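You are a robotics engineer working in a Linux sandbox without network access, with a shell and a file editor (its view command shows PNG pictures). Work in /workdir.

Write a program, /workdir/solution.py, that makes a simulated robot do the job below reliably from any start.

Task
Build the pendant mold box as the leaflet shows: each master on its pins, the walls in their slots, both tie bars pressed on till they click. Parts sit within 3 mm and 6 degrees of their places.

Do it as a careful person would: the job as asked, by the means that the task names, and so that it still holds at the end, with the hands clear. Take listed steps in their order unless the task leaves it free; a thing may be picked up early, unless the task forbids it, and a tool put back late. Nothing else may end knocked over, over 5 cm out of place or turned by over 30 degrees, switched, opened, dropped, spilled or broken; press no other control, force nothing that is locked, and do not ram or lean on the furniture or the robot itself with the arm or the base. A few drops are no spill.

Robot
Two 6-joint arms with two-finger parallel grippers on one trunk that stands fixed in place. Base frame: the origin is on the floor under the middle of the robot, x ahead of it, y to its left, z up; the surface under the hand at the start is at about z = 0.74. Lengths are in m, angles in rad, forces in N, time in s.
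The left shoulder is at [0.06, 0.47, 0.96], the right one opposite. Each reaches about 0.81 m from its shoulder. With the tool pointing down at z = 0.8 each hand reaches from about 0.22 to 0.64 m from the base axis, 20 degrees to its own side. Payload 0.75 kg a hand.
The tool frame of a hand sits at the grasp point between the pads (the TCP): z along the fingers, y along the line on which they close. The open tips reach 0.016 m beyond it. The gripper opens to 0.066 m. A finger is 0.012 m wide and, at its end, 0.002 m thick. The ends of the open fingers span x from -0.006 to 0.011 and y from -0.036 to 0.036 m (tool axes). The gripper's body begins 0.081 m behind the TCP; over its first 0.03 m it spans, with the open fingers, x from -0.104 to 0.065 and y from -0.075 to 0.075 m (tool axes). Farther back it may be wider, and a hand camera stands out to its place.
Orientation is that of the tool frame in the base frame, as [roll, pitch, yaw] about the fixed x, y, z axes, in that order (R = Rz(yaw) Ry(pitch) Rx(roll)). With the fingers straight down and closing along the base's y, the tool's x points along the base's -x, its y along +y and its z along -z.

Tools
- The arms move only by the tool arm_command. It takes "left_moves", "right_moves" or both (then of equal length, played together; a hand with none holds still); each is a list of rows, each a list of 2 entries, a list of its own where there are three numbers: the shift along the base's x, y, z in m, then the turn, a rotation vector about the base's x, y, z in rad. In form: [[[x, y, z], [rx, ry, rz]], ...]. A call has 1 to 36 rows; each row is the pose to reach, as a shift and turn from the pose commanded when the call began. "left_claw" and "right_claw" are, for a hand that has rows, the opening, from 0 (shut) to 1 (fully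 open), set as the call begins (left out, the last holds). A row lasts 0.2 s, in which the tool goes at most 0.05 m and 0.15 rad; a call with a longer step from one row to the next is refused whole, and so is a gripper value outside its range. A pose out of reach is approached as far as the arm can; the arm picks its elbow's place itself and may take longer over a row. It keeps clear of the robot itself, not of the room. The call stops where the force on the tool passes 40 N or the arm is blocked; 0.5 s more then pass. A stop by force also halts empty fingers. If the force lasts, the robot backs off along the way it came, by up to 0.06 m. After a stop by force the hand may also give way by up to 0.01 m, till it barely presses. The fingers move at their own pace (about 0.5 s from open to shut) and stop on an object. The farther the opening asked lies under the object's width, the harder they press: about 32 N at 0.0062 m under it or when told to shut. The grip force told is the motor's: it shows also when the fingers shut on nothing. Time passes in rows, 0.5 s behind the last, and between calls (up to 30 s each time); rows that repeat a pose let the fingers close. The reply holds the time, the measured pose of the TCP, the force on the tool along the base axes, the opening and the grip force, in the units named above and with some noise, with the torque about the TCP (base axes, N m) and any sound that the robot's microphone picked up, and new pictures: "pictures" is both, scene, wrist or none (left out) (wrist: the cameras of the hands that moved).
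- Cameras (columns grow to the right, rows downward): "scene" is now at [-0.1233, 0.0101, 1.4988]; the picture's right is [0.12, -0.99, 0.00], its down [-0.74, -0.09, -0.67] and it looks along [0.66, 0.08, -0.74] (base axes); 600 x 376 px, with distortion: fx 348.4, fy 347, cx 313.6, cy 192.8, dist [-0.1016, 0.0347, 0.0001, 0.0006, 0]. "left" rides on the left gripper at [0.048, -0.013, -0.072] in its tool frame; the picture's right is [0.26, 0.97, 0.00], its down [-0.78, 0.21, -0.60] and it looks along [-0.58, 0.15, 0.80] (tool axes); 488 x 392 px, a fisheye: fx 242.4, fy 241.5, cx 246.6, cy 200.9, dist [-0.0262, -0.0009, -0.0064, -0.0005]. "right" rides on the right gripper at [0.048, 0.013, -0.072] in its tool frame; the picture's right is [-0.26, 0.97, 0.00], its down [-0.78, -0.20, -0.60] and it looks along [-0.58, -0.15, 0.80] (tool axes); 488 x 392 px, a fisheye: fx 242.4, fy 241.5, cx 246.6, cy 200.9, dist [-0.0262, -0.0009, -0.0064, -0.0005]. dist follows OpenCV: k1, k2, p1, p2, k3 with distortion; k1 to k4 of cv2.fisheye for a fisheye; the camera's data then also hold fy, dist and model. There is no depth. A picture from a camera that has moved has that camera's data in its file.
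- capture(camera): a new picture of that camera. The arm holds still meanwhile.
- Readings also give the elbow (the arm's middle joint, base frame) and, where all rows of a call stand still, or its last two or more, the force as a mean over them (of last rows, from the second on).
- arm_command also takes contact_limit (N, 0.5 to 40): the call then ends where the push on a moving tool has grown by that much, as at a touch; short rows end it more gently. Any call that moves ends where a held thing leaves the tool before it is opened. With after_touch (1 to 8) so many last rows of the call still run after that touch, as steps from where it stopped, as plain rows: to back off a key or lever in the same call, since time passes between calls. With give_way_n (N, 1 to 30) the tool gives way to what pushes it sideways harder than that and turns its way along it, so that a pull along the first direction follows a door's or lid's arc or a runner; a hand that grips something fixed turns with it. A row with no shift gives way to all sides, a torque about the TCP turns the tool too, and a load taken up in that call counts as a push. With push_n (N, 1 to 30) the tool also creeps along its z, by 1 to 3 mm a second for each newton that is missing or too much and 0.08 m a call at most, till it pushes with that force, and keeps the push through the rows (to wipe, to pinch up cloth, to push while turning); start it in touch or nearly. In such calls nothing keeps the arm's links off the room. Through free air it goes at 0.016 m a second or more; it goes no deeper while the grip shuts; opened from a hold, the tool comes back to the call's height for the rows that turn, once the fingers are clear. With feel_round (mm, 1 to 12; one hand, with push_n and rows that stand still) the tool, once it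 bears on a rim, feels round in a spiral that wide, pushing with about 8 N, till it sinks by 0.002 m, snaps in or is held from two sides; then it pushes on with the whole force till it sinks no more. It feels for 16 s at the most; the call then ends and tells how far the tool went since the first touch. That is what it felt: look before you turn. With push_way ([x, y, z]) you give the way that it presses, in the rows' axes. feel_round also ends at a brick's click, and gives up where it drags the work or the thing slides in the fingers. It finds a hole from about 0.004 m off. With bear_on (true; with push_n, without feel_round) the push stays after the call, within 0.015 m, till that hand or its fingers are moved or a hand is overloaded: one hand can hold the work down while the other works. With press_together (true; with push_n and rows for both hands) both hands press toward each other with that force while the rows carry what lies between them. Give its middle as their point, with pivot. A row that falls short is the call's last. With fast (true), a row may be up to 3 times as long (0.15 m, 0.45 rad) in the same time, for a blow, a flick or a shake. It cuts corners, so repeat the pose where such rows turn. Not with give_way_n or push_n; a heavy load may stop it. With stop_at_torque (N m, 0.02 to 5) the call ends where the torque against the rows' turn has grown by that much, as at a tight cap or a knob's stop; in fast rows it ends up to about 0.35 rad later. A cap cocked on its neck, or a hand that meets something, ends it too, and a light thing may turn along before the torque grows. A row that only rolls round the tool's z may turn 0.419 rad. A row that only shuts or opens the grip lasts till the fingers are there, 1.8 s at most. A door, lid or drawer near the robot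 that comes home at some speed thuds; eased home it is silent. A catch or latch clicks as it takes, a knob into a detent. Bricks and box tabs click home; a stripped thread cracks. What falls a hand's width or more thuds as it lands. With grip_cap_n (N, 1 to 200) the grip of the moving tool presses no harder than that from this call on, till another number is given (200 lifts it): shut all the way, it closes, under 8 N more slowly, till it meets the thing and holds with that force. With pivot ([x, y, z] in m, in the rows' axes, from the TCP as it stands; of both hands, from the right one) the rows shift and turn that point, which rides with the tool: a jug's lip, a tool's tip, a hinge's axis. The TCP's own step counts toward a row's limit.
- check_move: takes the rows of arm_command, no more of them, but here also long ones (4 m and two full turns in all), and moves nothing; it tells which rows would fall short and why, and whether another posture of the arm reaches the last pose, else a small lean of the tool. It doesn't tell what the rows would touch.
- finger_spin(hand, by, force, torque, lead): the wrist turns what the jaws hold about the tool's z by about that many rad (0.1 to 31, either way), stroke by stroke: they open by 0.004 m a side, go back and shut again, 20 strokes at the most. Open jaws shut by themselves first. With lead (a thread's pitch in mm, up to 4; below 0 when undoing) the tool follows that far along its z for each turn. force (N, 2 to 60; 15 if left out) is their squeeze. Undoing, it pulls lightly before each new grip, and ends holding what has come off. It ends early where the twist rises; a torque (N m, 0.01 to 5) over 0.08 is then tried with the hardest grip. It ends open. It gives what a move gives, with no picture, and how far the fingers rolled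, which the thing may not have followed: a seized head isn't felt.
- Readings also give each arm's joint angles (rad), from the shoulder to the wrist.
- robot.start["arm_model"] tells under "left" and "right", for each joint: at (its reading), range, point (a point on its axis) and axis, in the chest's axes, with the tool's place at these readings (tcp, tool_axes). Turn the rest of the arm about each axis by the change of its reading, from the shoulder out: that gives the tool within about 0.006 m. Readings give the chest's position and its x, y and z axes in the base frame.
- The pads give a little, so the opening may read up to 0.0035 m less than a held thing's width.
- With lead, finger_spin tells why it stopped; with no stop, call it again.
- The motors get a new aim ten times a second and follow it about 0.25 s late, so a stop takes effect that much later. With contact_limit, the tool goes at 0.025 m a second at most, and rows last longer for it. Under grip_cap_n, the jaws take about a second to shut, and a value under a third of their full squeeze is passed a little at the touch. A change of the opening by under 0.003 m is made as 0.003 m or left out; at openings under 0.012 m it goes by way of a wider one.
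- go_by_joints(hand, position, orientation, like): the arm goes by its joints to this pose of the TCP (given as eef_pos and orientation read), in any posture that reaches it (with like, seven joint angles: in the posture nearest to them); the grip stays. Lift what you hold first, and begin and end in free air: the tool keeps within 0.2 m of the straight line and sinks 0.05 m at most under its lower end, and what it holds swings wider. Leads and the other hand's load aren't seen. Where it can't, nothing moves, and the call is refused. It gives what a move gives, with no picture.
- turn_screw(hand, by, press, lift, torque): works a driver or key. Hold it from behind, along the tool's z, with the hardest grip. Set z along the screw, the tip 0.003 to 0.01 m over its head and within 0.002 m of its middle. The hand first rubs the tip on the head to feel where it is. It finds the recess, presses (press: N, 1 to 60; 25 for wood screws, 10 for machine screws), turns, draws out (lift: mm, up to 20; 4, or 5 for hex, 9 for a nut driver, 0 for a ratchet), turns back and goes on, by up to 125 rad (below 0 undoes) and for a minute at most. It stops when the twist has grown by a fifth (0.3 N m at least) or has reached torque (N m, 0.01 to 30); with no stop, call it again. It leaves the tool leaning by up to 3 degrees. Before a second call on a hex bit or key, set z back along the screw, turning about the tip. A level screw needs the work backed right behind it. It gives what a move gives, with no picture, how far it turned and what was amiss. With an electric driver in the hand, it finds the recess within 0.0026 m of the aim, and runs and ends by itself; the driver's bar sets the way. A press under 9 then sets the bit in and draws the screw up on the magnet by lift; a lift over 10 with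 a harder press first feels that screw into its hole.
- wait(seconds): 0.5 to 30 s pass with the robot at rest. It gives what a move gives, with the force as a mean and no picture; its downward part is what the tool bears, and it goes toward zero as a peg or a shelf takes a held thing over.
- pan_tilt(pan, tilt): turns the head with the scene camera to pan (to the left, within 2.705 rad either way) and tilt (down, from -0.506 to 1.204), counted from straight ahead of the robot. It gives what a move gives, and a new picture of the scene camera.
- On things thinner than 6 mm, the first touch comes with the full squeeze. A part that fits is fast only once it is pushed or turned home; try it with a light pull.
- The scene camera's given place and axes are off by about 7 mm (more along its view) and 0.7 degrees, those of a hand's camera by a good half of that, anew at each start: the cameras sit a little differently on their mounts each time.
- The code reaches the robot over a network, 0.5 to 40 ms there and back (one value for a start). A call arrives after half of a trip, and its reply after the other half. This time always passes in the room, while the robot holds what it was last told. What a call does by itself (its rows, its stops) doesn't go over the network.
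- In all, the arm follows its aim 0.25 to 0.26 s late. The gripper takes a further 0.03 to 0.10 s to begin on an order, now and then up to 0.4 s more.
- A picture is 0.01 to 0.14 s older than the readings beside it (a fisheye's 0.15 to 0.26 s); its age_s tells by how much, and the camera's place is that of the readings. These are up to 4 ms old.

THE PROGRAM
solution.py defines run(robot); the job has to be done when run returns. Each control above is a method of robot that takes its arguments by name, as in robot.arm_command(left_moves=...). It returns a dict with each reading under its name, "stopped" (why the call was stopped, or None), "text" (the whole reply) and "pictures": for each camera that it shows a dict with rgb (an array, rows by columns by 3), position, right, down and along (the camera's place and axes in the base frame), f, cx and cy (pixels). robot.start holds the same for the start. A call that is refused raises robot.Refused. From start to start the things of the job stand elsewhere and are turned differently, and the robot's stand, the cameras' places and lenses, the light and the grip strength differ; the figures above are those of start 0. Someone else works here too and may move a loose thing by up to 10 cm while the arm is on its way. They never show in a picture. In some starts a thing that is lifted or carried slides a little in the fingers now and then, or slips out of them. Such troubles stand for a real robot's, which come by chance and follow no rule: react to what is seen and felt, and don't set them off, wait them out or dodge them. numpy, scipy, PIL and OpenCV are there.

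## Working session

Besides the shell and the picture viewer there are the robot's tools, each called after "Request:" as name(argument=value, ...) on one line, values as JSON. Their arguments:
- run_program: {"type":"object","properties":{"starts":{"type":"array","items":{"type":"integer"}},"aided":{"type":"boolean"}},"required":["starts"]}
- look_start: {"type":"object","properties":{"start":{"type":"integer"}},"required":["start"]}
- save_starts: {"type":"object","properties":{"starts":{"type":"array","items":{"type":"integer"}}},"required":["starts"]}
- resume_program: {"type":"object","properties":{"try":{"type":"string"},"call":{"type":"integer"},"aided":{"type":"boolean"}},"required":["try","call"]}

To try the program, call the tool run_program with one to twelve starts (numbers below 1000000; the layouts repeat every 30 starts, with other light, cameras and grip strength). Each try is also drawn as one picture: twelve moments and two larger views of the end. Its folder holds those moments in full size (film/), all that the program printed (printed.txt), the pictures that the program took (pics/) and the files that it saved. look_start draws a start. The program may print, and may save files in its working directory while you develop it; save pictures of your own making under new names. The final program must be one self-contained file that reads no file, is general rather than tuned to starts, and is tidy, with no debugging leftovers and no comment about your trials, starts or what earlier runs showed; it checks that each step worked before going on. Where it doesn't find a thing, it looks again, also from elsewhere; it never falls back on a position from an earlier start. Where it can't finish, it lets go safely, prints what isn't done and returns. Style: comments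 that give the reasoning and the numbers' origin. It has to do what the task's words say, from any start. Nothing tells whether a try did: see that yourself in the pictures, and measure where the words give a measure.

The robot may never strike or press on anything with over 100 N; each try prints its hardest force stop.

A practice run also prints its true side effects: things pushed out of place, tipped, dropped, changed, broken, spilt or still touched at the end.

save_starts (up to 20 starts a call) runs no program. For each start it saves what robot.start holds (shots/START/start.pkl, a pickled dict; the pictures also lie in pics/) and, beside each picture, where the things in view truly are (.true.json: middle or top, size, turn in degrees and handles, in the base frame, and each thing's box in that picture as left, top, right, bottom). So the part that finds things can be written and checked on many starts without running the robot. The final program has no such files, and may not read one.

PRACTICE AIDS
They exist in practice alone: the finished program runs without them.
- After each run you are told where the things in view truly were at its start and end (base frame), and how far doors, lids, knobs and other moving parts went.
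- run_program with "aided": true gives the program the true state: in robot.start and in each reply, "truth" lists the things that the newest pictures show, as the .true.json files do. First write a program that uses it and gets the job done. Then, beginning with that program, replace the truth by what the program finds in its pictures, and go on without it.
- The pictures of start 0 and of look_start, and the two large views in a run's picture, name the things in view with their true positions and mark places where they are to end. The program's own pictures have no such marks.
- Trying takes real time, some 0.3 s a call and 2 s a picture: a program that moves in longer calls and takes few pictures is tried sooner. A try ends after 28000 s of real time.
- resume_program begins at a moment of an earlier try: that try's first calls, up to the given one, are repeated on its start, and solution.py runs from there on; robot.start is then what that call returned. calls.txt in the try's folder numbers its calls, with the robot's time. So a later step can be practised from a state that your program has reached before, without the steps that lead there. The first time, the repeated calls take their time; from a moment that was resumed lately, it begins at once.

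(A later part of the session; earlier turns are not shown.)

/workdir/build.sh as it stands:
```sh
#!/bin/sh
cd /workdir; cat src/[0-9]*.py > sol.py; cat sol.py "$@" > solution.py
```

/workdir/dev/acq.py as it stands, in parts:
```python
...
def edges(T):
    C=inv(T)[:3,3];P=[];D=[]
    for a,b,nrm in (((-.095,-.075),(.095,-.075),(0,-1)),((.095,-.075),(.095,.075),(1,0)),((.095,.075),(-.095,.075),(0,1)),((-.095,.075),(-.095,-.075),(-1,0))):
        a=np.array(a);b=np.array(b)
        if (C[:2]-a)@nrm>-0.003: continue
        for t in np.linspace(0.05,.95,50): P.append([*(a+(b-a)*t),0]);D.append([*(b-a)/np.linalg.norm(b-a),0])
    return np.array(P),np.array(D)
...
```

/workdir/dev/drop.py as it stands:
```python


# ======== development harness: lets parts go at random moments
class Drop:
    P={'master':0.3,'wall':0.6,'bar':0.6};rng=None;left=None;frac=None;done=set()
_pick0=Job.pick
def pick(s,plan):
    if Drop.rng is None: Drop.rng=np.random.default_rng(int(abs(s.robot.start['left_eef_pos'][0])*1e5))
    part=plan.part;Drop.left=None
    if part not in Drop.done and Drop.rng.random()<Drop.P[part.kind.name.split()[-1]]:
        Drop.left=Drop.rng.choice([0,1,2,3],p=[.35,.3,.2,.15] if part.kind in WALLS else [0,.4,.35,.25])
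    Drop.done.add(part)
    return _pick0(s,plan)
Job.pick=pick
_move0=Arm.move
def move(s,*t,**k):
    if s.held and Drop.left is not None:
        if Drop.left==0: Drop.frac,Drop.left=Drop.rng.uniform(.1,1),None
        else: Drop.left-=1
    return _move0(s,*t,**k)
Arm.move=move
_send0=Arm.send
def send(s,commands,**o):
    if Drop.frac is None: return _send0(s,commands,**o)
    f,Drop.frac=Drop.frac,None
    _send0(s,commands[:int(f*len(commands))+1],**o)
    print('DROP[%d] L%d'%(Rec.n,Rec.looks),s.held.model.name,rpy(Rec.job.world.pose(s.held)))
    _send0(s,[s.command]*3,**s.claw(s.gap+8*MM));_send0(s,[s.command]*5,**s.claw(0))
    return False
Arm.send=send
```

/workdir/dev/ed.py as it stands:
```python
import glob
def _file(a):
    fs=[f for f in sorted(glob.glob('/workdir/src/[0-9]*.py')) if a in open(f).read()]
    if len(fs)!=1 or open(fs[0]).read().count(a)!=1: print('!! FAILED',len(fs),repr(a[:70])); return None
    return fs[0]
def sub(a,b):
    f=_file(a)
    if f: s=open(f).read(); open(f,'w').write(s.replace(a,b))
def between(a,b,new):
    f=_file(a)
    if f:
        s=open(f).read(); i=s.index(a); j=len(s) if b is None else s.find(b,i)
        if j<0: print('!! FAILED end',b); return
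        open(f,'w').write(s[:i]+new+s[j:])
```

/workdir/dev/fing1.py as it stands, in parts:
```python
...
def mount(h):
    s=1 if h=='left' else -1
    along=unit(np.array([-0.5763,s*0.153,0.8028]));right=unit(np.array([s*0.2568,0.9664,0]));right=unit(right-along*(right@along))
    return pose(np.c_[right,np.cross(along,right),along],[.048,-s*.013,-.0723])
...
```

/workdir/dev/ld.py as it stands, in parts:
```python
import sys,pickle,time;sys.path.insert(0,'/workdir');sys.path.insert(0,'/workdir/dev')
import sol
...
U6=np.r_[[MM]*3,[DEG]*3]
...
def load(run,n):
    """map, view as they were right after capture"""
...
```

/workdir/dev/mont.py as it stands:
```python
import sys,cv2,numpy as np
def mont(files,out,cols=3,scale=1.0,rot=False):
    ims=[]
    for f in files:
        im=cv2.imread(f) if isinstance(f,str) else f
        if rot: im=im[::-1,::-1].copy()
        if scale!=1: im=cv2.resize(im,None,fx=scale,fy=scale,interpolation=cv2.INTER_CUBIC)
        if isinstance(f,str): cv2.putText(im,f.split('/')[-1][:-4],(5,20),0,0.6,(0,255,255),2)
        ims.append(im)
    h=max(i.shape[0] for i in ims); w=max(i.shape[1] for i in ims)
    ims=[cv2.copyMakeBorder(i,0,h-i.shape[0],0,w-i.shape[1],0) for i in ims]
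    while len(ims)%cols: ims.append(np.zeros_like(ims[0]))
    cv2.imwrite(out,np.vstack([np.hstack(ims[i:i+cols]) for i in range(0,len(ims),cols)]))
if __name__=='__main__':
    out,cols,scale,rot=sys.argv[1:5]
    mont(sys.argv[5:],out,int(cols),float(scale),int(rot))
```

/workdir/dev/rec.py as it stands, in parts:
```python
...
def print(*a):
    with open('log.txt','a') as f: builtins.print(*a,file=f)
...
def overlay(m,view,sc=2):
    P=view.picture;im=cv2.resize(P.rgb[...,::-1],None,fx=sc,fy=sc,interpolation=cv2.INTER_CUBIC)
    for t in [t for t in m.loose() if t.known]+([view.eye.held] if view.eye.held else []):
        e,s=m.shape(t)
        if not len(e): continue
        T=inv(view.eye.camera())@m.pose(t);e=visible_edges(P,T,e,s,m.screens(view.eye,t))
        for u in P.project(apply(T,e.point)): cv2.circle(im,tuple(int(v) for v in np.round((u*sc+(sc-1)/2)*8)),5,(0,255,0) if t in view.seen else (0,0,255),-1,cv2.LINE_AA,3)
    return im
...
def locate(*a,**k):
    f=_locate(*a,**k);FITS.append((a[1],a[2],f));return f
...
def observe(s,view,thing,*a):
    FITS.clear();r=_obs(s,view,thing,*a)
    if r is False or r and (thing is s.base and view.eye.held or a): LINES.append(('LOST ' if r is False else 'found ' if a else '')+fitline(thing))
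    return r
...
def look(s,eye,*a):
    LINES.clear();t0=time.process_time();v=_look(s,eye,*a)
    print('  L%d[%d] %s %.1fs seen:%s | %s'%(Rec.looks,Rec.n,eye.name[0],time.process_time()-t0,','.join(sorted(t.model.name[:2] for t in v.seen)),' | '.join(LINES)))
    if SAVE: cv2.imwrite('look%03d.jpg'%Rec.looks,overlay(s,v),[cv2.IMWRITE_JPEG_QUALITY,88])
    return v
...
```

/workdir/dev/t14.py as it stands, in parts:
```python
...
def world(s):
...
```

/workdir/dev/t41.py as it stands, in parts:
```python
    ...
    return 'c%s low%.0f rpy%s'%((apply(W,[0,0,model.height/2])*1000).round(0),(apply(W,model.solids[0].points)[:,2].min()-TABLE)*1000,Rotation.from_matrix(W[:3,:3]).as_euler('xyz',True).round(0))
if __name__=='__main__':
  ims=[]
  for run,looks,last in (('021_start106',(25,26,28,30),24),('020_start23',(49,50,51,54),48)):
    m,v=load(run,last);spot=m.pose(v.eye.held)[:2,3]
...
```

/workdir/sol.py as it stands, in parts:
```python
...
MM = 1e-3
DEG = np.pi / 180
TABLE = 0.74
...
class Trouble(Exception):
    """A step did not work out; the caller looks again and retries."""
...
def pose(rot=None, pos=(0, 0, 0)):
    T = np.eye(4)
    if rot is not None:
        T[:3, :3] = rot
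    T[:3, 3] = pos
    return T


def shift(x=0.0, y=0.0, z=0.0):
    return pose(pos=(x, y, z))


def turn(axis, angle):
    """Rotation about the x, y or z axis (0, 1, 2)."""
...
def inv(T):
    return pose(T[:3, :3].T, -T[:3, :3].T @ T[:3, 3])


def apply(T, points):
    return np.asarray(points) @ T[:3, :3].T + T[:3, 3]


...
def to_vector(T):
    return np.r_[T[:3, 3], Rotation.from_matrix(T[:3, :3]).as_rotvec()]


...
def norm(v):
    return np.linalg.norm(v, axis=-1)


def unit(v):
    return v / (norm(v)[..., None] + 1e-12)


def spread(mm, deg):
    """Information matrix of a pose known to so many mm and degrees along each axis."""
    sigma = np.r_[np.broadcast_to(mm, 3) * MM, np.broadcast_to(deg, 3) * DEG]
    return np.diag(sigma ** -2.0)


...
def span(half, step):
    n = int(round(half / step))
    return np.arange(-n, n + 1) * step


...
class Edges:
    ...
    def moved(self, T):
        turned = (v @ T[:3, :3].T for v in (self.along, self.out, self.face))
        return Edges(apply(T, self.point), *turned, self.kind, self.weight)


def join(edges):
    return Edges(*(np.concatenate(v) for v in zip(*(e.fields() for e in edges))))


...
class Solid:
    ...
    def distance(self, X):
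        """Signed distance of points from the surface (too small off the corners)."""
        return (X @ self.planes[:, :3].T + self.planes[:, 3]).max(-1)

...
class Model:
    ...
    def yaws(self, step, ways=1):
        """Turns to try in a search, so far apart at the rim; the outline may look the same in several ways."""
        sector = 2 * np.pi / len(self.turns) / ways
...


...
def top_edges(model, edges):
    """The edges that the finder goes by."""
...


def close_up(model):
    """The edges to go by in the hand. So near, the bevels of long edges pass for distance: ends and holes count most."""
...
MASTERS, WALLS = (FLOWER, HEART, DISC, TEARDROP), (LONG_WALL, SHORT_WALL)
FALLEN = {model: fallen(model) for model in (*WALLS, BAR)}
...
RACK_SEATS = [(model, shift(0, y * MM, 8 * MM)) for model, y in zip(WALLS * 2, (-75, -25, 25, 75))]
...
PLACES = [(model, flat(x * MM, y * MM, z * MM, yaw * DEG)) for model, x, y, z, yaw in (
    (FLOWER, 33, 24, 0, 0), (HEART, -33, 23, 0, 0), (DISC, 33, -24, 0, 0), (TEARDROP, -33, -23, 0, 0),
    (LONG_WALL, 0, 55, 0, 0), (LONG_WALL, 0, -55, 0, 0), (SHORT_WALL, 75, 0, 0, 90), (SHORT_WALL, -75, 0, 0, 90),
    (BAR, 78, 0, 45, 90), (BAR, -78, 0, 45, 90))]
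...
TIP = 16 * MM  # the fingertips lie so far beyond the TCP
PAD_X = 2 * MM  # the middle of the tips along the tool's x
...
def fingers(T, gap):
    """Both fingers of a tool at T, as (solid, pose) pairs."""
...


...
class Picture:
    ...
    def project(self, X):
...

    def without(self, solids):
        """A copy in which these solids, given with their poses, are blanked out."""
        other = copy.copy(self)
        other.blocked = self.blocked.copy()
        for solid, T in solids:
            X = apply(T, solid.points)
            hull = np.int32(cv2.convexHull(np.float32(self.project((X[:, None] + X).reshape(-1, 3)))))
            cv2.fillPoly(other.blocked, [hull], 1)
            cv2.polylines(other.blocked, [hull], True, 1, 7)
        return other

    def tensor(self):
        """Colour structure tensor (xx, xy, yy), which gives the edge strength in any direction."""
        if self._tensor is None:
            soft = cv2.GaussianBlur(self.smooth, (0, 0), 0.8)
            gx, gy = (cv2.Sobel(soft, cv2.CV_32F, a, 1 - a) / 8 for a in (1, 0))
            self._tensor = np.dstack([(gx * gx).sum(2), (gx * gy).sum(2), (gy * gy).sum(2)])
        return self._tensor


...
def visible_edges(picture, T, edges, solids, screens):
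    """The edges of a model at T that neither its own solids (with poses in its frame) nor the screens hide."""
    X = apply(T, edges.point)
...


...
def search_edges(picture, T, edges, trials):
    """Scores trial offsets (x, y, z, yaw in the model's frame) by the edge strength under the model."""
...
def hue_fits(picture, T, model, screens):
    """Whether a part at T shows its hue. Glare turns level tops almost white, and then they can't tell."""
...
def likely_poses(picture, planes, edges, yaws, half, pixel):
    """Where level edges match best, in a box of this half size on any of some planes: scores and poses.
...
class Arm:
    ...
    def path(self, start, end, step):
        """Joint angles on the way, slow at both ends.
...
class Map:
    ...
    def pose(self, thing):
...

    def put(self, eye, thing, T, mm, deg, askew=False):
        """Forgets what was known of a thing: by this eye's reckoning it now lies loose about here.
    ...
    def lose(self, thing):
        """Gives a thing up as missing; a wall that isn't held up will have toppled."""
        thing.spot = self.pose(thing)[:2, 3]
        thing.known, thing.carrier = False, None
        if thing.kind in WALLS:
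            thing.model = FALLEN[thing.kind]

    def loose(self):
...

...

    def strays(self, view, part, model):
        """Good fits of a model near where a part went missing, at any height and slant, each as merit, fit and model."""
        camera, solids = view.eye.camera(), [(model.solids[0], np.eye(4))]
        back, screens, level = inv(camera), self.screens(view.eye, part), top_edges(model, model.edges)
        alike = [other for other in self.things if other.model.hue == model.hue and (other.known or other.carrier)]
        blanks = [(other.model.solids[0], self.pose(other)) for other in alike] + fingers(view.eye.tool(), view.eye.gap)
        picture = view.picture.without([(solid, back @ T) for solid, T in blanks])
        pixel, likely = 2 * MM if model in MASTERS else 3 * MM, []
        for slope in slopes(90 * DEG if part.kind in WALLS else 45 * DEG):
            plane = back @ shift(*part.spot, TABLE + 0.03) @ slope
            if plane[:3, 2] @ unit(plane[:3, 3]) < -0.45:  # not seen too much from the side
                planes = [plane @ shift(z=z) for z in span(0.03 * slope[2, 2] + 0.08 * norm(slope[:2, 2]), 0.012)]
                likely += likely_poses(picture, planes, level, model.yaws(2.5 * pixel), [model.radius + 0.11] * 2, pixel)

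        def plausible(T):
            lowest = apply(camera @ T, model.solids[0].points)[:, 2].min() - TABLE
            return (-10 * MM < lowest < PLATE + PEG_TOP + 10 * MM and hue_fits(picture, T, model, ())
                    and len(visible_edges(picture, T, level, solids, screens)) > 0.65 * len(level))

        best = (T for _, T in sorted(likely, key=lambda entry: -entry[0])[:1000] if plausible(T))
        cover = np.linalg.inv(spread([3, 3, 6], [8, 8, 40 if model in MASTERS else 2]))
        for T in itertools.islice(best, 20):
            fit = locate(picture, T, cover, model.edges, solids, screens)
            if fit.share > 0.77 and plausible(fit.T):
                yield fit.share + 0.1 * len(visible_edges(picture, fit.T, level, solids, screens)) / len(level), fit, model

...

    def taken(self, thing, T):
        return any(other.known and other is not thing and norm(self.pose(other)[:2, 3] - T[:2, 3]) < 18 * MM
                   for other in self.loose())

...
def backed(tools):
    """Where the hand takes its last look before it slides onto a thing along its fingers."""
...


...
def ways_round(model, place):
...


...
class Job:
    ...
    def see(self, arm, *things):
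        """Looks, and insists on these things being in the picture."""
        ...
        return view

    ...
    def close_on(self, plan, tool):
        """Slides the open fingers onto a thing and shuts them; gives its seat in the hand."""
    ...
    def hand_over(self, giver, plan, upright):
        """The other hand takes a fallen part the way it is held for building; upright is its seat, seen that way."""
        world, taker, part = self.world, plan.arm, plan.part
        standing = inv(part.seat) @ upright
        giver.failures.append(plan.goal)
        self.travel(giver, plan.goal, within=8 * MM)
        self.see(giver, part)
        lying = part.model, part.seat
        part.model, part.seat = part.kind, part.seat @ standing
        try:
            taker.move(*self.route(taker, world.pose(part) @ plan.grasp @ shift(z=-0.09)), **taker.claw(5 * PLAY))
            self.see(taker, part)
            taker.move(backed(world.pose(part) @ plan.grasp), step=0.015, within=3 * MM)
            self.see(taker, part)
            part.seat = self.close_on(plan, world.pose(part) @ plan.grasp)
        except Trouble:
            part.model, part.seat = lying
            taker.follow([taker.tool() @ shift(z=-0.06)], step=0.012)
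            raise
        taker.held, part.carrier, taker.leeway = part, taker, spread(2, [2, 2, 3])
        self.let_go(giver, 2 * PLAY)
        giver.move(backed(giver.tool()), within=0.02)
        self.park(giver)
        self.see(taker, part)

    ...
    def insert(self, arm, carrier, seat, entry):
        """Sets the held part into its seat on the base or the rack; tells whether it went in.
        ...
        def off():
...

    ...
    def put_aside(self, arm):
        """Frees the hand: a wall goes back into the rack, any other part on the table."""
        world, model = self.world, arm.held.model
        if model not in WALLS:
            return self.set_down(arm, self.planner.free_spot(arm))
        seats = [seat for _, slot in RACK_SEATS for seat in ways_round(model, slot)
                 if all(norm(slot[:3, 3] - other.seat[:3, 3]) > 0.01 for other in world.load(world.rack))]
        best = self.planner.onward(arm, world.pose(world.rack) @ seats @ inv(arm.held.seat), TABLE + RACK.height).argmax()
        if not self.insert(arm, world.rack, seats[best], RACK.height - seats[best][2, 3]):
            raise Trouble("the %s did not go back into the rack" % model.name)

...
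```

```bash
cd /workdir; for s in 2 11 16; do echo == $s; grep -E "^(DROP|STRAY|HUNTED|SALVAGE|HANDOVER|TROUBLE|SET_DOWN|DELIVER|Not done|does not)|^   \[" runs/022_start$s/log.txt | grep -v "sank and bears" | cut -c1-170 | head -${N:-42}; done
```

```text
== 2
SET_DOWN[24] left teardrop master
TROUBLE[36] the base has been moved
SET_DOWN[61] right flower master
DROP[109] L30 heart master [461.  74. 852.] rpy[ 0.  0. 93.]
TROUBLE[111] the left arm was stopped on its way
STRAY L32 4s heart master [487.  77. 757.] rpy[-4. -0. 67.] found heart sh0.98 m0 d[-1.4  2.4  3.1  1.   0.5 -0.3]
HUNTED L33 heart master [486.  78. 757.] rpy[-4. -0. 67.] True
SALVAGE[119] left heart master at [0.486 0.078] merit 0.9 lean 0 width 38
SET_DOWN[127] left heart master
SET_DOWN[170] right disc master
DROP[257] L74 long wall [545. 260. 835.] rpy[  -4.    2. -150.]
TROUBLE[259] the left arm was stopped on its way
SALVAGE[262] left fallen long wall at [0.553 0.242] merit 1.3 lean 9 width 45
DELIVER[271] left fallen long wall
SET_DOWN[272] left fallen long wall
SALVAGE[280] right fallen long wall at [0.34  0.023] merit 5.3 lean 0 width 45
DELIVER[289] right fallen long wall
HANDOVER[290] L85 right merit 10.3 [400. -75. 940.] rpy[ 135.   -0. -165.] grip [-23.   0.  16.] [24. -0. 40.]
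TROUBLE[296] the long wall was not where it was expected
DELIVER[298] right fallen long wall
HANDOVER[299] L88 right merit 10.2 [441. -75. 943.] rpy[-145.    1.  -14.] grip [-24.  -0.  18.] [21.  0. 39.]
TROUBLE[307] the long wall was not where it was expected
DELIVER[309] right fallen long wall
HANDOVER[310] L91 right merit 10.3 [441.  43. 941.] rpy[-135.    2.  -12.] grip [-24.   0.  18.] [21.  0. 39.]
TROUBLE[315] the long wall was not where it was expected
DELIVER[317] right fallen long wall
HANDOVER[318] L94 right merit 10.2 [400.  41. 939.] rpy[ 125.    2. -168.] grip [-24.   0.  18.] [21.  0. 39.]
TROUBLE[326] the long wall was not where it was expected
DELIVER[329] right fallen long wall
HANDOVER[330] L97 right merit 10.2 [441. -15. 943.] rpy[-145.    3.  -13.] grip [-25.  -0.  18.] [21.  0. 39.]
TROUBLE[338] the long wall was not where it was expected
DELIVER[340] right fallen long wall
HANDOVER[341] L100 right merit 10.2 [339. -77. 941.] rpy[ 135.    3. -168.] grip [-25.   0.  18.] [24. -0. 40.]
TROUBLE[349] the long wall was not where it was expected
DELIVER[351] right fallen long wall
HANDOVER[352] L103 right merit 10.2 [405. -23. 939.] rpy[ 125.    2. -153.] grip [-25.   0.  18.] [24. -0. 40.]
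TROUBLE[360] the long wall was not where it was expected
DELIVER[362] right fallen long wall
HANDOVER[363] L106 right merit 10.1 [382. -75. 943.] rpy[-145.    3.  -13.] grip [-25.   0.  18.] [21.  0. 39.]
TROUBLE[370] the long wall was not where it was expected
DELIVER[372] right fallen long wall
HANDOVER[373] L109 right merit 10.1 [382.  45. 942.] rpy[-145.    3.  -13.] grip [-25.   0.  18.] [21.  0. 39.]
== 11
DROP[159] L46 teardrop master [433.  -6. 767.] rpy[ 0. -0. 86.]
TROUBLE[161] the right arm was stopped on its way
STRAY L48 7s teardrop master [436.  -7. 753.] rpy[-2. -1. 85.] found teard sh0.98 m0 d[ 0.4 -3.  -3.4 -1.3 -0.  -0.1]
HUNTED L49 teardrop master [433.  -6. 756.] rpy[-2. -3. 86.] True
SALVAGE[170] right teardrop master at [ 0.433 -0.006] merit 0.8 lean 9 width 29
SET_DOWN[180] right teardrop master
DROP[262] L74 long wall [373. 221. 781.] rpy[ -0.   0. -67.]
TROUBLE[264] the left arm was stopped on its way
STRAY L76 14s long wall [447. 167. 843.] rpy[ 18. -22. 139.] found long  sh0.91 m0 d[-5.3  0.8 -0.3 -0.3  0.6 -3.6]
STRAY L77 13s fallen long wall none 
STRAY L78 7s fallen long wall none 
STRAY L79 6s fallen long wall none 
STRAY L80 15s fallen long wall [403.  -5. 808.] rpy[ 23. -52. 113.] found falle sh0.72 m0 d[ 2.1 -0.4  0.9 -1.9  0.5  0.4]
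STRAY L81 7s fallen long wall none 
HUNTED L81 fallen long wall False True
TROUBLE[317] the fallen long wall was not found
STRAY L94 13s fallen long wall [ 434. -135.  776.] rpy[44.  7. 84.] found falle sh0.78 m0 d[ 0.4  2.8  1.3 -0.3 -0.3  0.7]
STRAY L95 5s fallen long wall none 
STRAY L96 6s fallen long wall none 
STRAY L97 5s fallen long wall none 
STRAY L98 5s fallen long wall none 
STRAY L99 5s fallen long wall none 
HUNTED L99 fallen long wall False True
TROUBLE[365] the fallen long wall was not found
STRAY L112 8s fallen long wall none 
STRAY L113 5s fallen long wall none 
STRAY L114 8s fallen long wall none 
STRAY L115 10s fallen long wall none LOST long  sh0.49 m0 d[-3.1 -2.1  2.1 -3.1 -0.1 -0.7]
STRAY L116 5s fallen long wall none 
STRAY L117 10s fallen long wall none 
HUNTED L117 fallen long wall False True
TROUBLE[413] the fallen long wall was not found
STRAY L130 8s fallen long wall [ 604. -136.  775.] rpy[-5. -3. 96.] found falle sh0.81 m3 d[-17.9 -13.1  -8.6  -2.1  -4.2   5.9]
STRAY L131 5s fallen long wall none 
STRAY L132 15s fallen long wall none 
STRAY L133 15s fallen long wall [642. -65. 800.] rpy[-34.  43.  75.] found falle sh0.80 m0 d[ 4.3  0.  -1.1 -0.2 -1.4 -0.2]
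STRAY L134 15s fallen long wall none 
STRAY L135 12s fallen long wall none 
HUNTED L135 fallen long wall False True
TROUBLE[462] the fallen long wall was not found
STRAY L148 15s fallen long wall none 
STRAY L149 16s fallen long wall [ 687. -195.  805.] rpy[ 44. -43.  -5.] found falle sh0.77 m0 d[ 1.   4.7  3.7  1.2  0.8 -1.1]
== 16
SET_DOWN[57] left heart master
TROUBLE[98] the disc master has been moved
DROP[137] L39 teardrop master [349.  75. 868.] rpy[  -0.   -0. -165.]
   [138] heard: thud | -
TROUBLE[139] the right arm was stopped on its way
STRAY L41 3s teardrop master [346.  74. 756.] rpy[   2.   -1. -167.] found teard sh0.99 m0 d[-1.   0.1 -1.  -0.1  0.5  0.1]
HUNTED L42 teardrop master [347.  74. 756.] rpy[   1.   -0. -166.] True
SALVAGE[147] left teardrop master at [0.347 0.074] merit -0.8 lean 9 width 29
SET_DOWN[155] left teardrop master
TROUBLE[205] the long wall was not where it was expected
DELIVER[206] left long wall
SET_DOWN[210] left long wall
DROP[211] L61 long wall [340. -39. 850.] rpy[ -0.   0. 165.]
TROUBLE[213] the left arm was stopped on its way
STRAY L63 5s fallen long wall none 
STRAY L64 7s fallen long wall none 
STRAY L65 12s long wall [326. -30. 739.] rpy[ -2.  -1. 165.] found long  sh1.00 m0 d[ 0.4 -2.2 -2.4 -0.5 -0.1  0.2]
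HUNTED L66 long wall [326. -31. 740.] rpy[ -1.  -0. 164.] True
SALVAGE[229] right long wall at [ 0.326 -0.031] merit 2.0 lean 0 width 5
DELIVER[239] right long wall
DROP[309] L86 short wall [274.  75. 830.] rpy[-0. -0. 90.]
TROUBLE[311] the left arm was stopped on its way
STRAY L88 3s fallen short wall none 
STRAY L89 3s fallen short wall none 
STRAY L90 3s fallen short wall none 
STRAY L91 7s fallen short wall [239.  80. 809.] rpy[14. -4. 93.] found falle sh0.72 m0 d[-0.6  3.5  2.2  0.7  0.5 -0.6]
STRAY L92 6s fallen short wall none 
STRAY L93 3s fallen short wall none 
HUNTED L93 fallen short wall False True
TROUBLE[364] the fallen short wall was not found
STRAY L106 4s fallen short wall none 
STRAY L107 7s fallen short wall none 
STRAY L108 8s fallen short wall [227. 101. 814.] rpy[-3. -0. 89.] found falle sh0.73 m11 d[ 8.7 38.9 26.6 -8.3 -2.   2.2]
STRAY L109 3s fallen short wall none 
STRAY L110 7s short wall [268.  64. 763.] rpy[-4. -0. 90.] found short sh0.82 m1 d[14.3  2.3  2.8 -0.5  0.1 -0. ]
HUNTED L111 short wall [270.  67. 762.] rpy[-2. -1. 89.] True
SALVAGE[382] left short wall at [0.27  0.067] merit 2.0 lean 0 width 5
TROUBLE[386] the fallen short wall was not where it was expected
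STRAY L114 6s fallen short wall none 
STRAY L115 5s fallen short wall none 
STRAY L116 4s fallen short wall none 
STRAY L117 5s fallen short wall none 
```

```bash
cd /workdir && grep -A7 "HANDOVER\[290\]\|HANDOVER\[299\]" runs/022_start2/log.txt | cut -c1-220; python3 dev/mont.py v/a.png 3 0.62 0 runs/022_start2/look0{75,86,87,89,90,96}.jpg runs/022_start11/look0{75,76,77}.jpg
```

```text
HANDOVER[290] L85 right merit 10.3 [400. -75. 940.] rpy[ 135.   -0. -165.] grip [-23.   0.  16.] [24. -0. 40.]
  L86[292] r 1.2s seen:fa,ti | held falle sh0.57/0.79/0.90 d[ 0.2 -0.  -2.7 -0.3  1.3 -0.3]
  L87[296] l 0.0s seen: | 
TROUBLE[296] the long wall was not where it was expected
DELIVER[298] right fallen long wall
  L88[299] r 0.1s seen:fa,ti | held falle sh0.90 d[ 0.  0. -0. -0.  0. -0.]
HANDOVER[299] L88 right merit 10.2 [441. -75. 943.] rpy[-145.    1.  -14.] grip [-24.  -0.  18.] [21.  0. 39.]
  L89[304] r 1.1s seen:fa,ti | held falle sh0.42/0.81/0.80 d[-0.3 -0.2 -1.   0.   2.4 -0.1]
  L90[307] l 0.1s seen:ba | 
TROUBLE[307] the long wall was not where it was expected
DELIVER[309] right fallen long wall
  L91[310] r 0.2s seen:fa,ti | held falle sh0.82 d[ 0. -0.  0.  0.  0.  0.]
HANDOVER[310] L91 right merit 10.3 [441.  43. 941.] rpy[-135.    2.  -12.] grip [-24.   0.  18.] [21.  0. 39.]
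  L92[313] r 0.2s seen:ba,fa | held falle sh0.84 d[ 0.  -0.   0.  -0.   0.1 -0. ] | base sh0.92 m7 d[-0.7 -0.2  8.1 -0.4 -0.   0.1]
```

View /workdir/v/a.png

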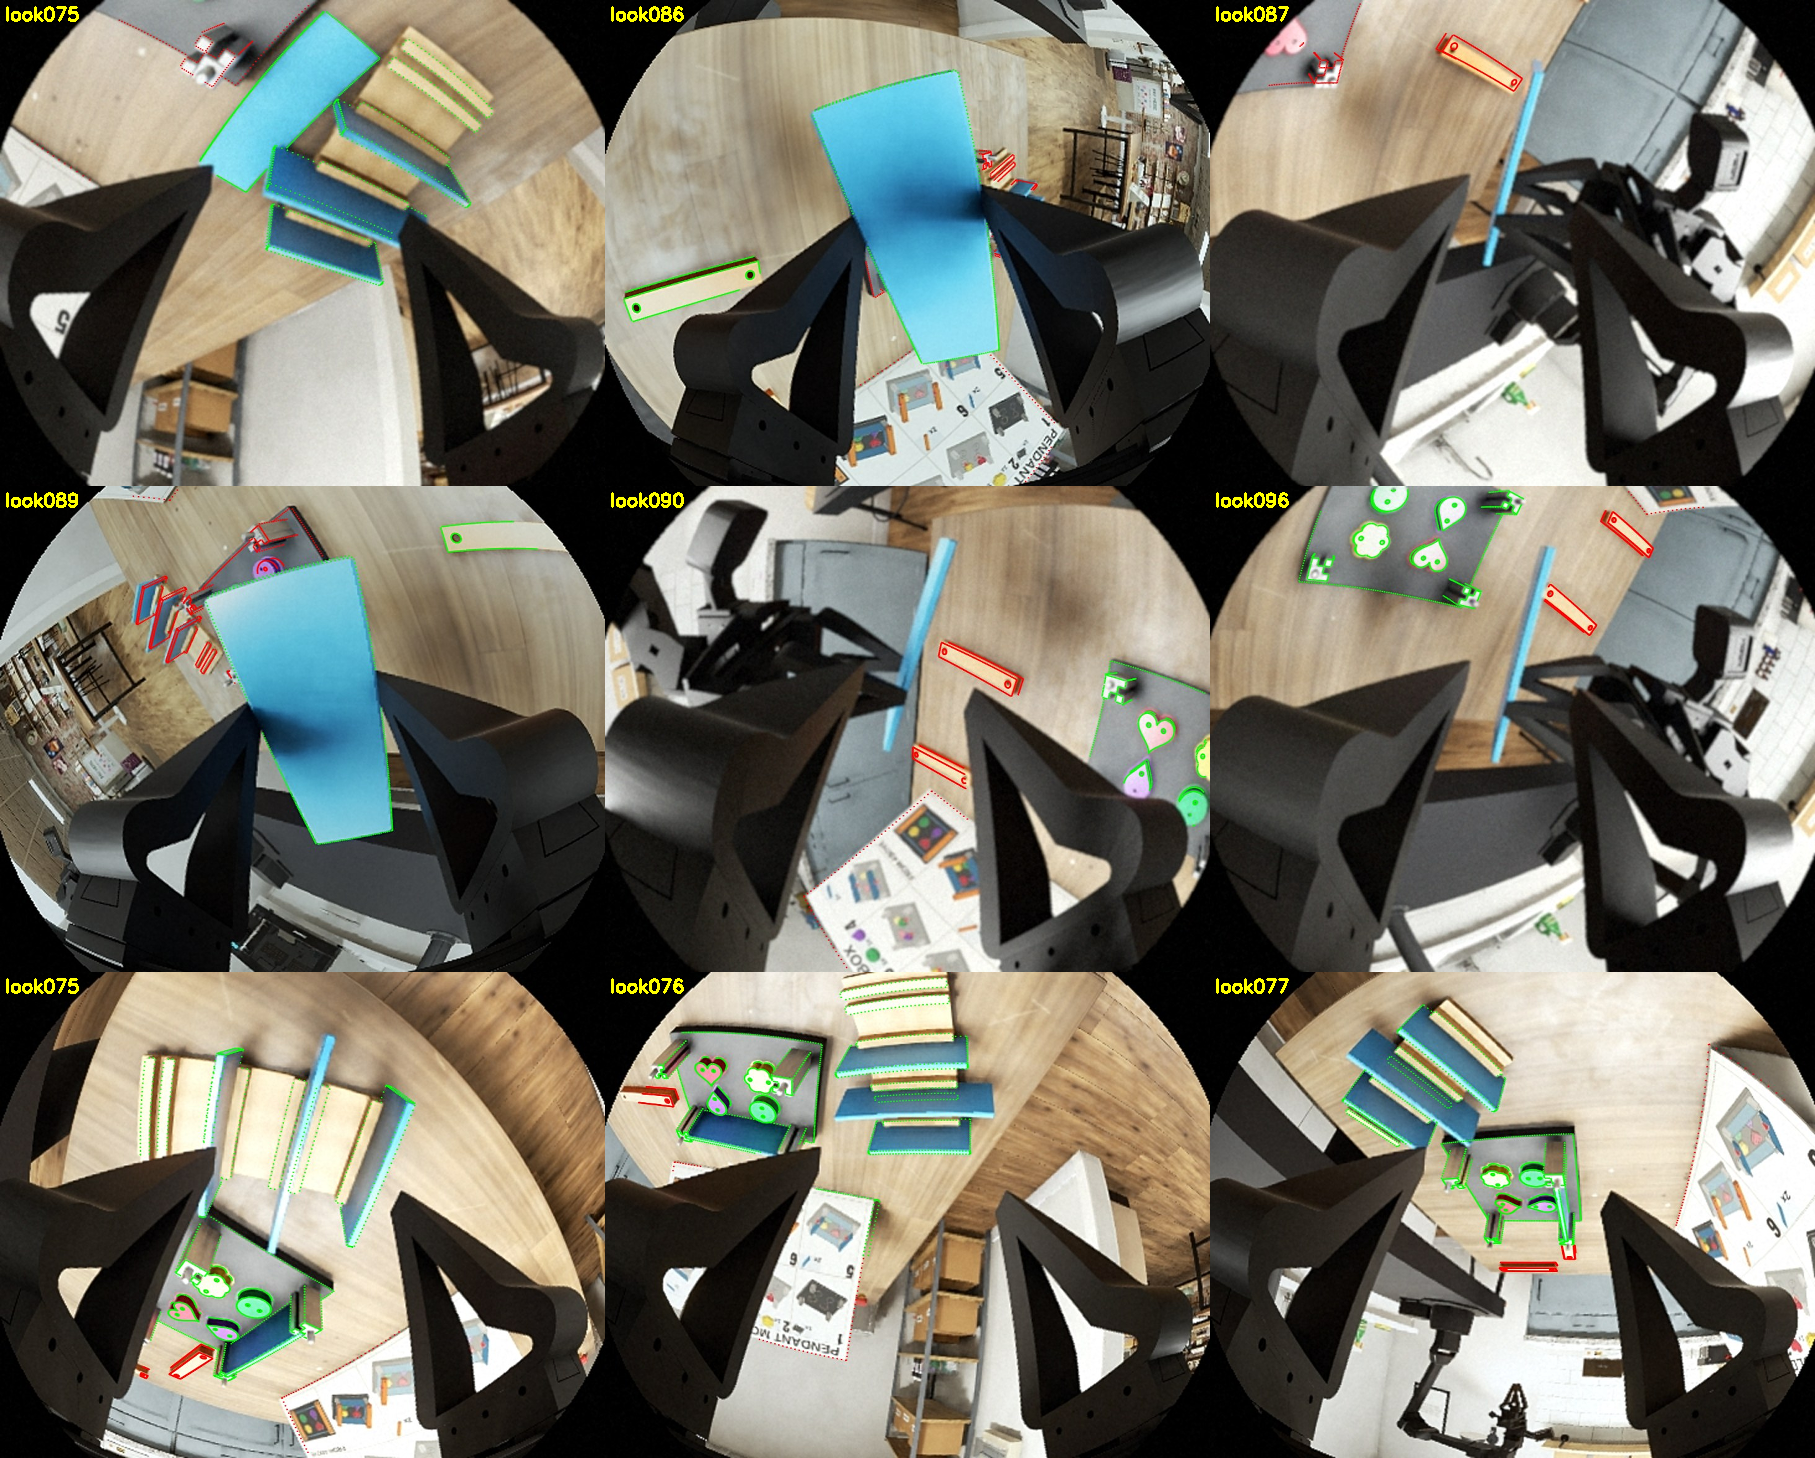

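```bash
cd /workdir && cat > /tmp/e4.py <<'E'
import sys;sys.path.insert(0,'/workdir/dev')
from ed import *
between('    def without(self, solids):','    def tensor(self):','''    def without(self, solids):
        """A copy in which the outlines of these solids, given with their poses, are blanked out."""
        other = copy.copy(self)
        other.blocked = self.blocked.copy()
        for solid, T in solids:
            X = apply(T, solid.points)
            uv = self.project((X[:, None] + X).reshape(-1, 3))  # with the edges' middles, as the lens bends them
            cv2.polylines(other.blocked, [cv2.convexHull(np.int32(uv.round()))], True, 1, 5)
        return other

''')
between('    def strays(self, view','    def taken(self','''    def free_seats(self, kind):
        """The empty places for a kind of part on the base and in the rack, as (carrier, seat) pairs."""
        seats = [(self.base, place) for model, place in PLACES if model is kind]
        seats += [(self.rack, slot) for _, slot in RACK_SEATS if kind in WALLS]
        return [(carrier, seat) for carrier, seat in seats
                if all(norm((seat - other.seat)[:3, 3]) > 0.01 for other in self.load(carrier))]

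    def strays(self, view, part, model):
        """Good fits of a model near where a part went missing, at any height and slant.

        Each is given as merit, pose, model, and by how many mm it may be off.
        """
        camera, solids, others = view.eye.camera(), [(model.solids[0], np.eye(4))], self.solids(part)
        back, screens, level = inv(camera), self.screens(view.eye, part), top_edges(model, model.edges)
        alike = [(other.model.solids[0], self.pose(other)) for other in self.things
                 if other.model.hue == model.hue and (other.known or other.carrier)]
        picture = view.picture.without([(solid, back @ T) for solid, T in alike + fingers(view.eye.tool(), view.eye.gap)])
        pixel, likely = 3 * MM if model in FALLEN.values() else 2 * MM, []
        for slope in slopes((30 if model in WALLS else 45) * DEG):
            plane = back @ shift(*part.spot, TABLE + 0.03) @ slope
            if plane[:3, 2] @ unit(plane[:3, 3]) < -0.45:  # not seen too much from the side
                planes = [plane @ shift(z=z) for z in span(0.03 + 0.06 * norm(slope[:2, 2]), 0.012)]
                likely += likely_poses(picture, planes, level, model.yaws(2.5 * pixel), [model.radius + 0.1] * 2, pixel)

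        def shown(T):
            """How much of its top would show; nothing if it would be off colour, afloat, or sunk into something."""
            X = apply(camera @ T, model.edges.point[::4])
            if not hue_fits(picture, T, model, screens[-12:]) or X[:, 2].min() < TABLE - 0.01:
                return 0
            gap = min(X[:, 2].min() - TABLE, *(solid.distance(apply(inv(S), X)).min() for solid, S in others))
            return -0.015 < gap < 0.009 and len(visible_edges(picture, T, level, solids, screens)) / len(level)

        def strength(T):
            return search_edges(picture, T, visible_edges(picture, T, model.edges, solids, screens), np.zeros((1, 4)))[0]

        likely = [T for _, T in sorted(likely, key=lambda entry: -entry[0])[:1500] if shown(T) > 0.6]
        guesses = [(T, spread([3, 3, 6], [8, 8, 40 if model in MASTERS else 2]), 0)
                   for T in sorted(likely, key=strength)[-15:]]
        if model in WALLS:  # it may well have dropped into a slot
            guesses += [(back @ self.pose(carrier) @ seat, spread([5, 0.7, 0.7], 0.7), 0.1)
                        for carrier, seat in self.free_seats(model) if carrier in view.seen]
        for T, leeway, bonus in guesses:
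            fit = locate(picture, T, np.linalg.inv(leeway), model.edges, solids, screens)
            if fit.share + bonus > 0.77 and shown(fit.T) > 0.6:
                yield fit.share + bonus + 0.1 * shown(fit.T), camera @ fit.T, model, 2 if bonus else 15

    def find_stray(self, view, part):
        """Looks for a dropped part that may have come to lie on other things, or on its side."""
        models = [model for model in (part.kind, FALLEN.get(part.kind)) if model]
        fits = [entry for model in models for entry in self.strays(view, part, model)]
        if fits:
            _, T, part.model, mm = max(fits, key=lambda entry: entry[0])
            self.put(view.eye, part, T, mm, 0.7 * mm, askew=True)
            if not self.observe(view, part):
                self.lose(part)

''')
sub('''        thing.spot = self.pose(thing)[:2, 3]
        thing.known, thing.carrier = False, None
        if thing.kind in WALLS:
            thing.model = FALLEN[thing.kind]''','''        if thing.carrier or not thing.askew:  # a find askew may have been a false one
            thing.spot = self.pose(thing)[:2, 3]
        thing.known, thing.carrier = False, None
        thing.model = FALLEN[thing.kind] if thing.kind in WALLS else thing.kind''')
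sub('''Gives a thing up as missing; a wall that isn't held up will have toppled.''','''Gives a thing up as missing; on the bare table a wall will lie on its side.''')
sub('''            self.see(taker, part)
            taker.move(backed(world.pose(part) @ plan.grasp), step=0.015, within=3 * MM)
            self.see(taker, part)
            part.seat = self.close_on(plan, world.pose(part) @ plan.grasp)''','''            taker.move(backed(tool()), step=0.015, within=3 * MM)
            part.seat = self.close_on(plan, tool())''')
sub('''        standing = inv(part.seat) @ upright
''','''        standing = inv(part.seat) @ upright

        def tool():
            if not world.observe(world.look(taker), part):
                raise Trouble("the %s did not show in the other hand" % part.model.name)
            return world.pose(part) @ plan.grasp

''')
sub('''        seats = [seat for _, slot in RACK_SEATS for seat in ways_round(model, slot)
                 if all(norm(slot[:3, 3] - other.seat[:3, 3]) > 0.01 for other in world.load(world.rack))]
''','''        seats = [seat for carrier, slot in world.free_seats(model) if carrier is world.rack
                 for seat in ways_round(model, slot)]
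''')
E
python3 /tmp/e4.py; ./build.sh dev/rec.py dev/drop.py
cat > dev/t42.py <<'E'
# stray finder on saved views: run kind spot(x,y) truth(x,y,z centre) looks...
from ld import *
import os
def rpy(T): return 'rpy%s'%(Rotation.from_matrix(T[:3,:3]).as_euler('xyz',True).round(0))
def case(run,kind,spot,truth,looks,ims):
    for n in looks:
        m,v=load(run,n)
        th=[t for t in m.loose() if t.kind.name==kind and (not t.known or t.askew)][0];th.known=False;th.askew=False
        th.spot=np.array(spot)/1000
        for t in m.loose():
            if t.known and t is not m.leaflet and norm(m.pose(t)[:3,3]-v.eye.camera()[:3,3])<.45: m.observe(v,t)
        t0=time.time();fits=[e for model in (th.kind,FALLEN.get(th.kind)) if model for e in m.strays(v,th,model)]
        out='%s L%d %.0fs n%d '%(run,n,time.time()-t0,len(fits))
        if fits:
            mer,T,th.model,mm=max(fits,key=lambda e:e[0]);m.put(v.eye,th,T,mm,.7*mm,True);ok=m.observe(v,th);T=m.pose(th)
            out+='%s %.2f mm%d ok=%s err%s %s'%(th.model.name[:6],mer,mm,ok,(apply(T,[0,0,th.model.height/2])*1000-truth).round(0),rpy(T))
        print(out,flush=True);ims.append(overlay(m,v))
CASES=[('022_start11','long wall',(373,221),(375,219,770),(76,77,78,79,80,81)),
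('022_start16','long wall',(340,-39),(326,-31,762),(63,64,65,66)),
('022_start16','short wall',(274,75),(272,73,778),(88,89,90,91,92,93)),
('020_start23','long wall',(490,100),(415,82,761),(51,54)),
('021_start106','heart master',(380,54),(380,54,766),(25,30))]
if __name__=='__main__':
    ims=[]
    for k in sys.argv[1:]: case(*CASES[int(k)],ims)
    mont(ims,'/workdir/v/s%s.png'%sys.argv[1],4,.45)
E
cd dev; (python3 t42.py 0 1 > /tmp/o1 2>&1 &  python3 t42.py 2 3 4 >/tmp/o2 2>&1; wait; cat /tmp/o1 /tmp/o2)
```

```text
022_start11 L76 20s n9 long w 1.15 mm2 ok=True err[-1.  2.  1.] rpy[  1.   1. -67.]
022_start11 L77 18s n4 long w 0.92 mm15 ok=True err[-53.  72.  60.] rpy[-24. -14.  66.]
022_start11 L78 19s n6 long w 1.09 mm2 ok=True err[-1.  3. -1.] rpy[  0.   1. -67.]
022_start11 L79 13s n12 long w 1.19 mm2 ok=True err[-1.  2. -0.] rpy[ -0.   1. -68.]
022_start11 L80 14s n7 long w 1.20 mm2 ok=True err[-1.  2. -0.] rpy[ -0.   1. -68.]
022_start11 L81 10s n6 long w 1.06 mm15 ok=True err[ 7. 40. -5.] rpy[-40.   3. 110.]
022_start16 L63 14s n2 long w 0.94 mm15 ok=True err[ 12.  -7. -36.] rpy[ -2.   3. 164.]
022_start16 L64 13s n6 long w 1.07 mm15 ok=True err[ 2. -1. -1.] rpy[ -0.   1. 164.]
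022_start16 L65 16s n12 long w 1.09 mm15 ok=True err[ 0.  0. -0.] rpy[ -2.  -1. 165.]
022_start16 L66 16s n10 long w 1.08 mm15 ok=True err[-0. -2. -1.] rpy[  2.   0. 165.]
022_start16 L88 8s n13 short  1.16 mm2 ok=None err[-0.  1.  0.] rpy[  0.   0. -91.]
022_start16 L89 9s n14 short  1.17 mm2 ok=None err[0. 1. 1.] rpy[  0.  -0. -91.]
022_start16 L90 8s n15 short  1.17 mm2 ok=None err[1. 1. 1.] rpy[  0.  -0. -91.]
022_start16 L91 14s n17 short  0.98 mm15 ok=None err[  7.   2. -16.] rpy[28.  2. 88.]
022_start16 L92 13s n14 short  1.06 mm15 ok=None err[ 11.  -5. -19.] rpy[-13.   1.  89.]
022_start16 L93 12s n9 short  1.17 mm2 ok=None err[0. 1. 1.] rpy[  0.  -0. -91.]
020_start23 L51 21s n1 long w 0.90 mm15 ok=True err[ 81. -15.  14.] rpy[50. -1. 10.]
020_start23 L54 15s n16 fallen 1.06 mm15 ok=True err[-0.  0.  0.] rpy[ -2. -14.  13.]
021_start106 L25 9s n5 heart  0.88 mm15 ok=True err[-0. -1. -3.] rpy[  14.   -1. -179.]
021_start106 L30 6s n15 heart  1.03 mm15 ok=True err[-0. -1. -0.] rpy[  14.   -2. -180.]
```

```bash
cd /workdir && grep -B8 -A6 "TROUBLE\[205\]" runs/022_start16/log.txt | cut -c1-200; cat dev/t37.py | head -20; python3 dev/mont.py v/a.png 3 0.62 0 runs/022_start16/look0{59,60,61}.jpg
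```

```text
  L55[191] l 0.5s seen:ba,ti | 
  sits True teard sh0.88 m3 d[ 0.6  0.3 -1.2  0.8 -0.1  0.3]
PICK[191] left long wall at [0.409 0.245] merit 4.0 lean 0 width 5
  L56[194] l 0.3s seen:ba,ra | 
  L57[197] l 0.3s seen:ra | 
  L58[201] l 1.3s seen:ba,lo,ra | held long  sh0.52/0.14/0.40 d[ 5.2  1.1  0.1 -0.4  0.   0.1] | base sh0.96 m0 d[-0.1  0.2  0.1 -0.1  0.   0.1]
INSERT[201] left long wall
  L59[205] l 1.6s seen:ba,ra | held long  sh0.34/0.48/0.46 d[ 0.  0.  0.  0. -0.  0.] | base sh0.86 m2 d[-0.6  2.5  1.1  0.4  0.6 -0.8]
TROUBLE[205] the long wall was not where it was expected
DELIVER[206] left long wall
  L60[207] l 1.1s seen:ba,ra | held long  sh0.25/0.47/0.46 d[ 0.  0.  0.  0. -0.  0.] | base sh0.86 m11 d[-0.6  0.   0.1  0.2  0.3 -0.9]
  L61[210] l 0.9s seen:ba | held long  sh0.34/0.44/0.47 d[ 0.  0.  0.  0. -0.  0.] | base sh0.92 m7 d[-1.7  0.6 -4.   0.3 -0.9 -1. ]
SET_DOWN[210] left long wall
DROP[211] L61 long wall [340. -39. 850.] rpy[ -0.   0. 165.]
TROUBLE[213] the left arm was stopped on its way
# zoom on the held part: run:look ... (red = as recorded before the look, after the look in yellow)
import sys;sys.path.insert(0,'/workdir/dev')
from ld import *
ims=[]
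for a in sys.argv[1:]:
    run,n=a.split(':');m,v=load(run,int(n));arm=v.eye;part=arm.held;P=v.picture;S=3
    im=cv2.resize(P.rgb[...,::-1],None,fx=S,fy=S,interpolation=cv2.INTER_CUBIC)
    T=inv(arm.mount)@part.seat;e=visible_edges(P,T,part.model.edges,[(part.model.solids[0],np.eye(4))],m.screens(arm,part))
    for u in P.project(apply(T,e.point)): cv2.circle(im,tuple(int(x) for x in np.round((u*S+(S-1)/2)*8)),9,(0,0,255),-1,cv2.LINE_AA,3)
    ims.append(im[0:850,600:960])
cv2.imwrite('/workdir/v/a.png',np.hstack(ims))
```

View /workdir/v/a.png

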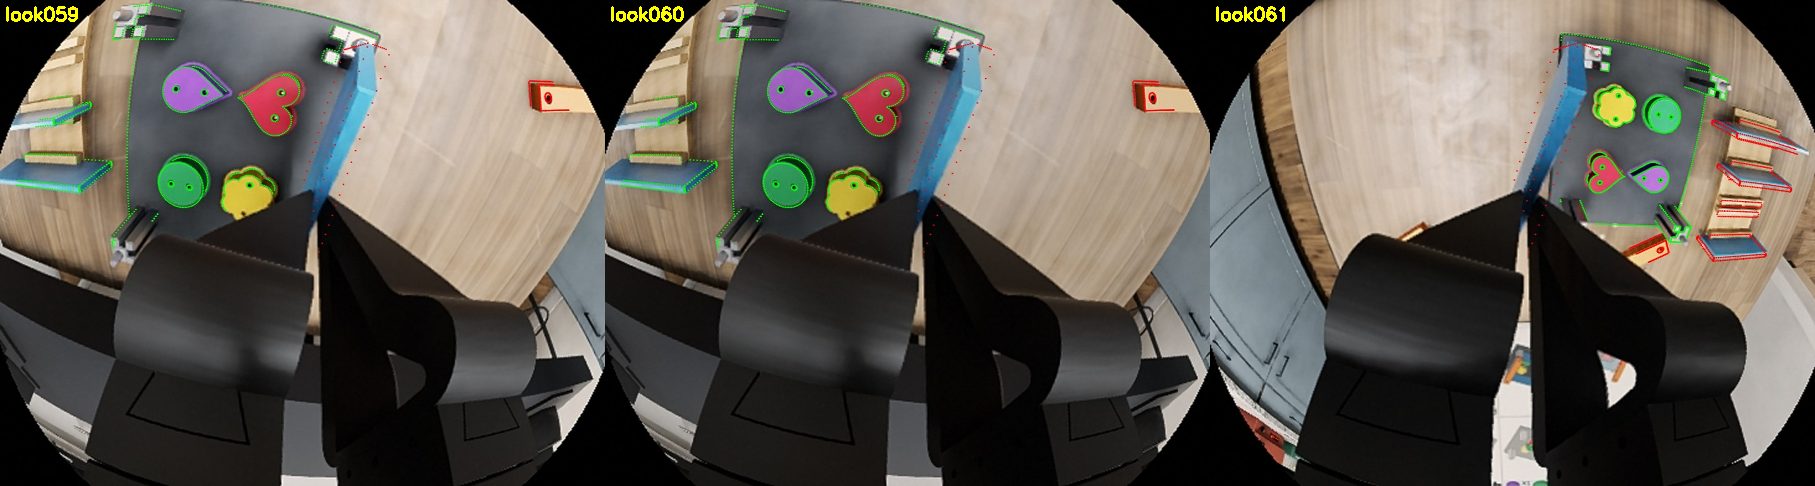

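```bash
cd /workdir/dev && cat > t43.py <<'E'
from ld import *
ims=[]
for a in sys.argv[1:]:
    run,n=a.split(':');m,v=load(run,int(n));arm=v.eye;part=arm.held
    down=-arm.tool()[2]
    pads=shift(PAD_X,0,TIP-5*MM)@turn(1,np.arctan2(down[0],down[2]))@turn(0,np.pi/2)
    seat,screens=inv(pads)@part.seat,m.screens(arm,part);res=[]
    for sw in range(-75,76,15):
        S=turn(2,sw*DEG)@seat
        edges,solids=close_up(part.model).moved(S),[(part.model.solids[0],S)]
        t0=time.time();f=locate(v.picture,inv(arm.mount)@pads,np.linalg.inv(spread([4,6,.4],[1,1,4])),edges,solids,screens,hue=part.model.hue)
        res.append(((f.share+f.plain)/2,sw,(to_vector(inv(pads)@arm.mount@f.T)/U6).round(1),arm.mount@f.T@S,time.time()-t0))
    print(a,'gap %.1f'%(arm.gap*1000),'pad in wall',(inv(seat)[:3,3]*1000).round(0),' '.join('%d:%.2f'%(r[1],r[0]) for r in res),'t%.1f'%res[0][4]);b=max(res,key=lambda r:r[0]);print('   ',b[1],b[2],'pad now',((inv(b[3])@pads)[:3,3]*1000).round(0))
    part.seat=b[3];v.seen.add(part);ims.append(overlay(m,v)[:620,300:760])
mont(ims,'/workdir/v/a.png',4,1)
E
python3 t43.py 022_start16:58 022_start16:59 022_start16:61 020_start23:47
```

```text
022_start16:58 gap 4.1 pad in wall [23.  0. 28.] -75:0.62 -60:0.51 -45:0.36 -30:0.44 -15:0.81 0:0.80 15:0.29 30:0.45 45:0.49 60:0.51 75:0.42 t0.4
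    -15 [-0.6 15.3  0.3 -0.4  0.5  5.1] pad now [26. -0. 43.]
022_start16:59 gap 3.8 pad in wall [18. -1. 28.] -75:0.33 -60:0.42 -45:0.33 -30:0.36 -15:0.40 0:0.49 15:0.54 30:0.41 45:0.48 60:0.29 75:0.37 t0.5
    15 [ 1.1  1.1  0.1 -0.1  0.1 -0.4] pad now [16. -1. 29.]
022_start16:61 gap 3.8 pad in wall [18. -1. 28.] -75:0.37 -60:0.41 -45:0.36 -30:0.50 -15:0.55 0:0.45 15:0.50 30:0.50 45:0.40 60:0.41 75:0.30 t0.5
    -15 [-0.8  9.   0.3 -0.7 -0.7 -5.3] pad now [21. -2. 36.]
020_start23:47 gap 5.3 pad in wall [25.  0. 30.] -75:0.34 -60:0.37 -45:0.43 -30:0.43 -15:0.46 0:0.45 15:0.42 30:0.37 45:0.45 60:0.44 75:0.37 t0.5
    -15 [ 1.4 -8.9  0.1 -0.2 -0.8  0.3] pad now [21. -0. 21.]
```

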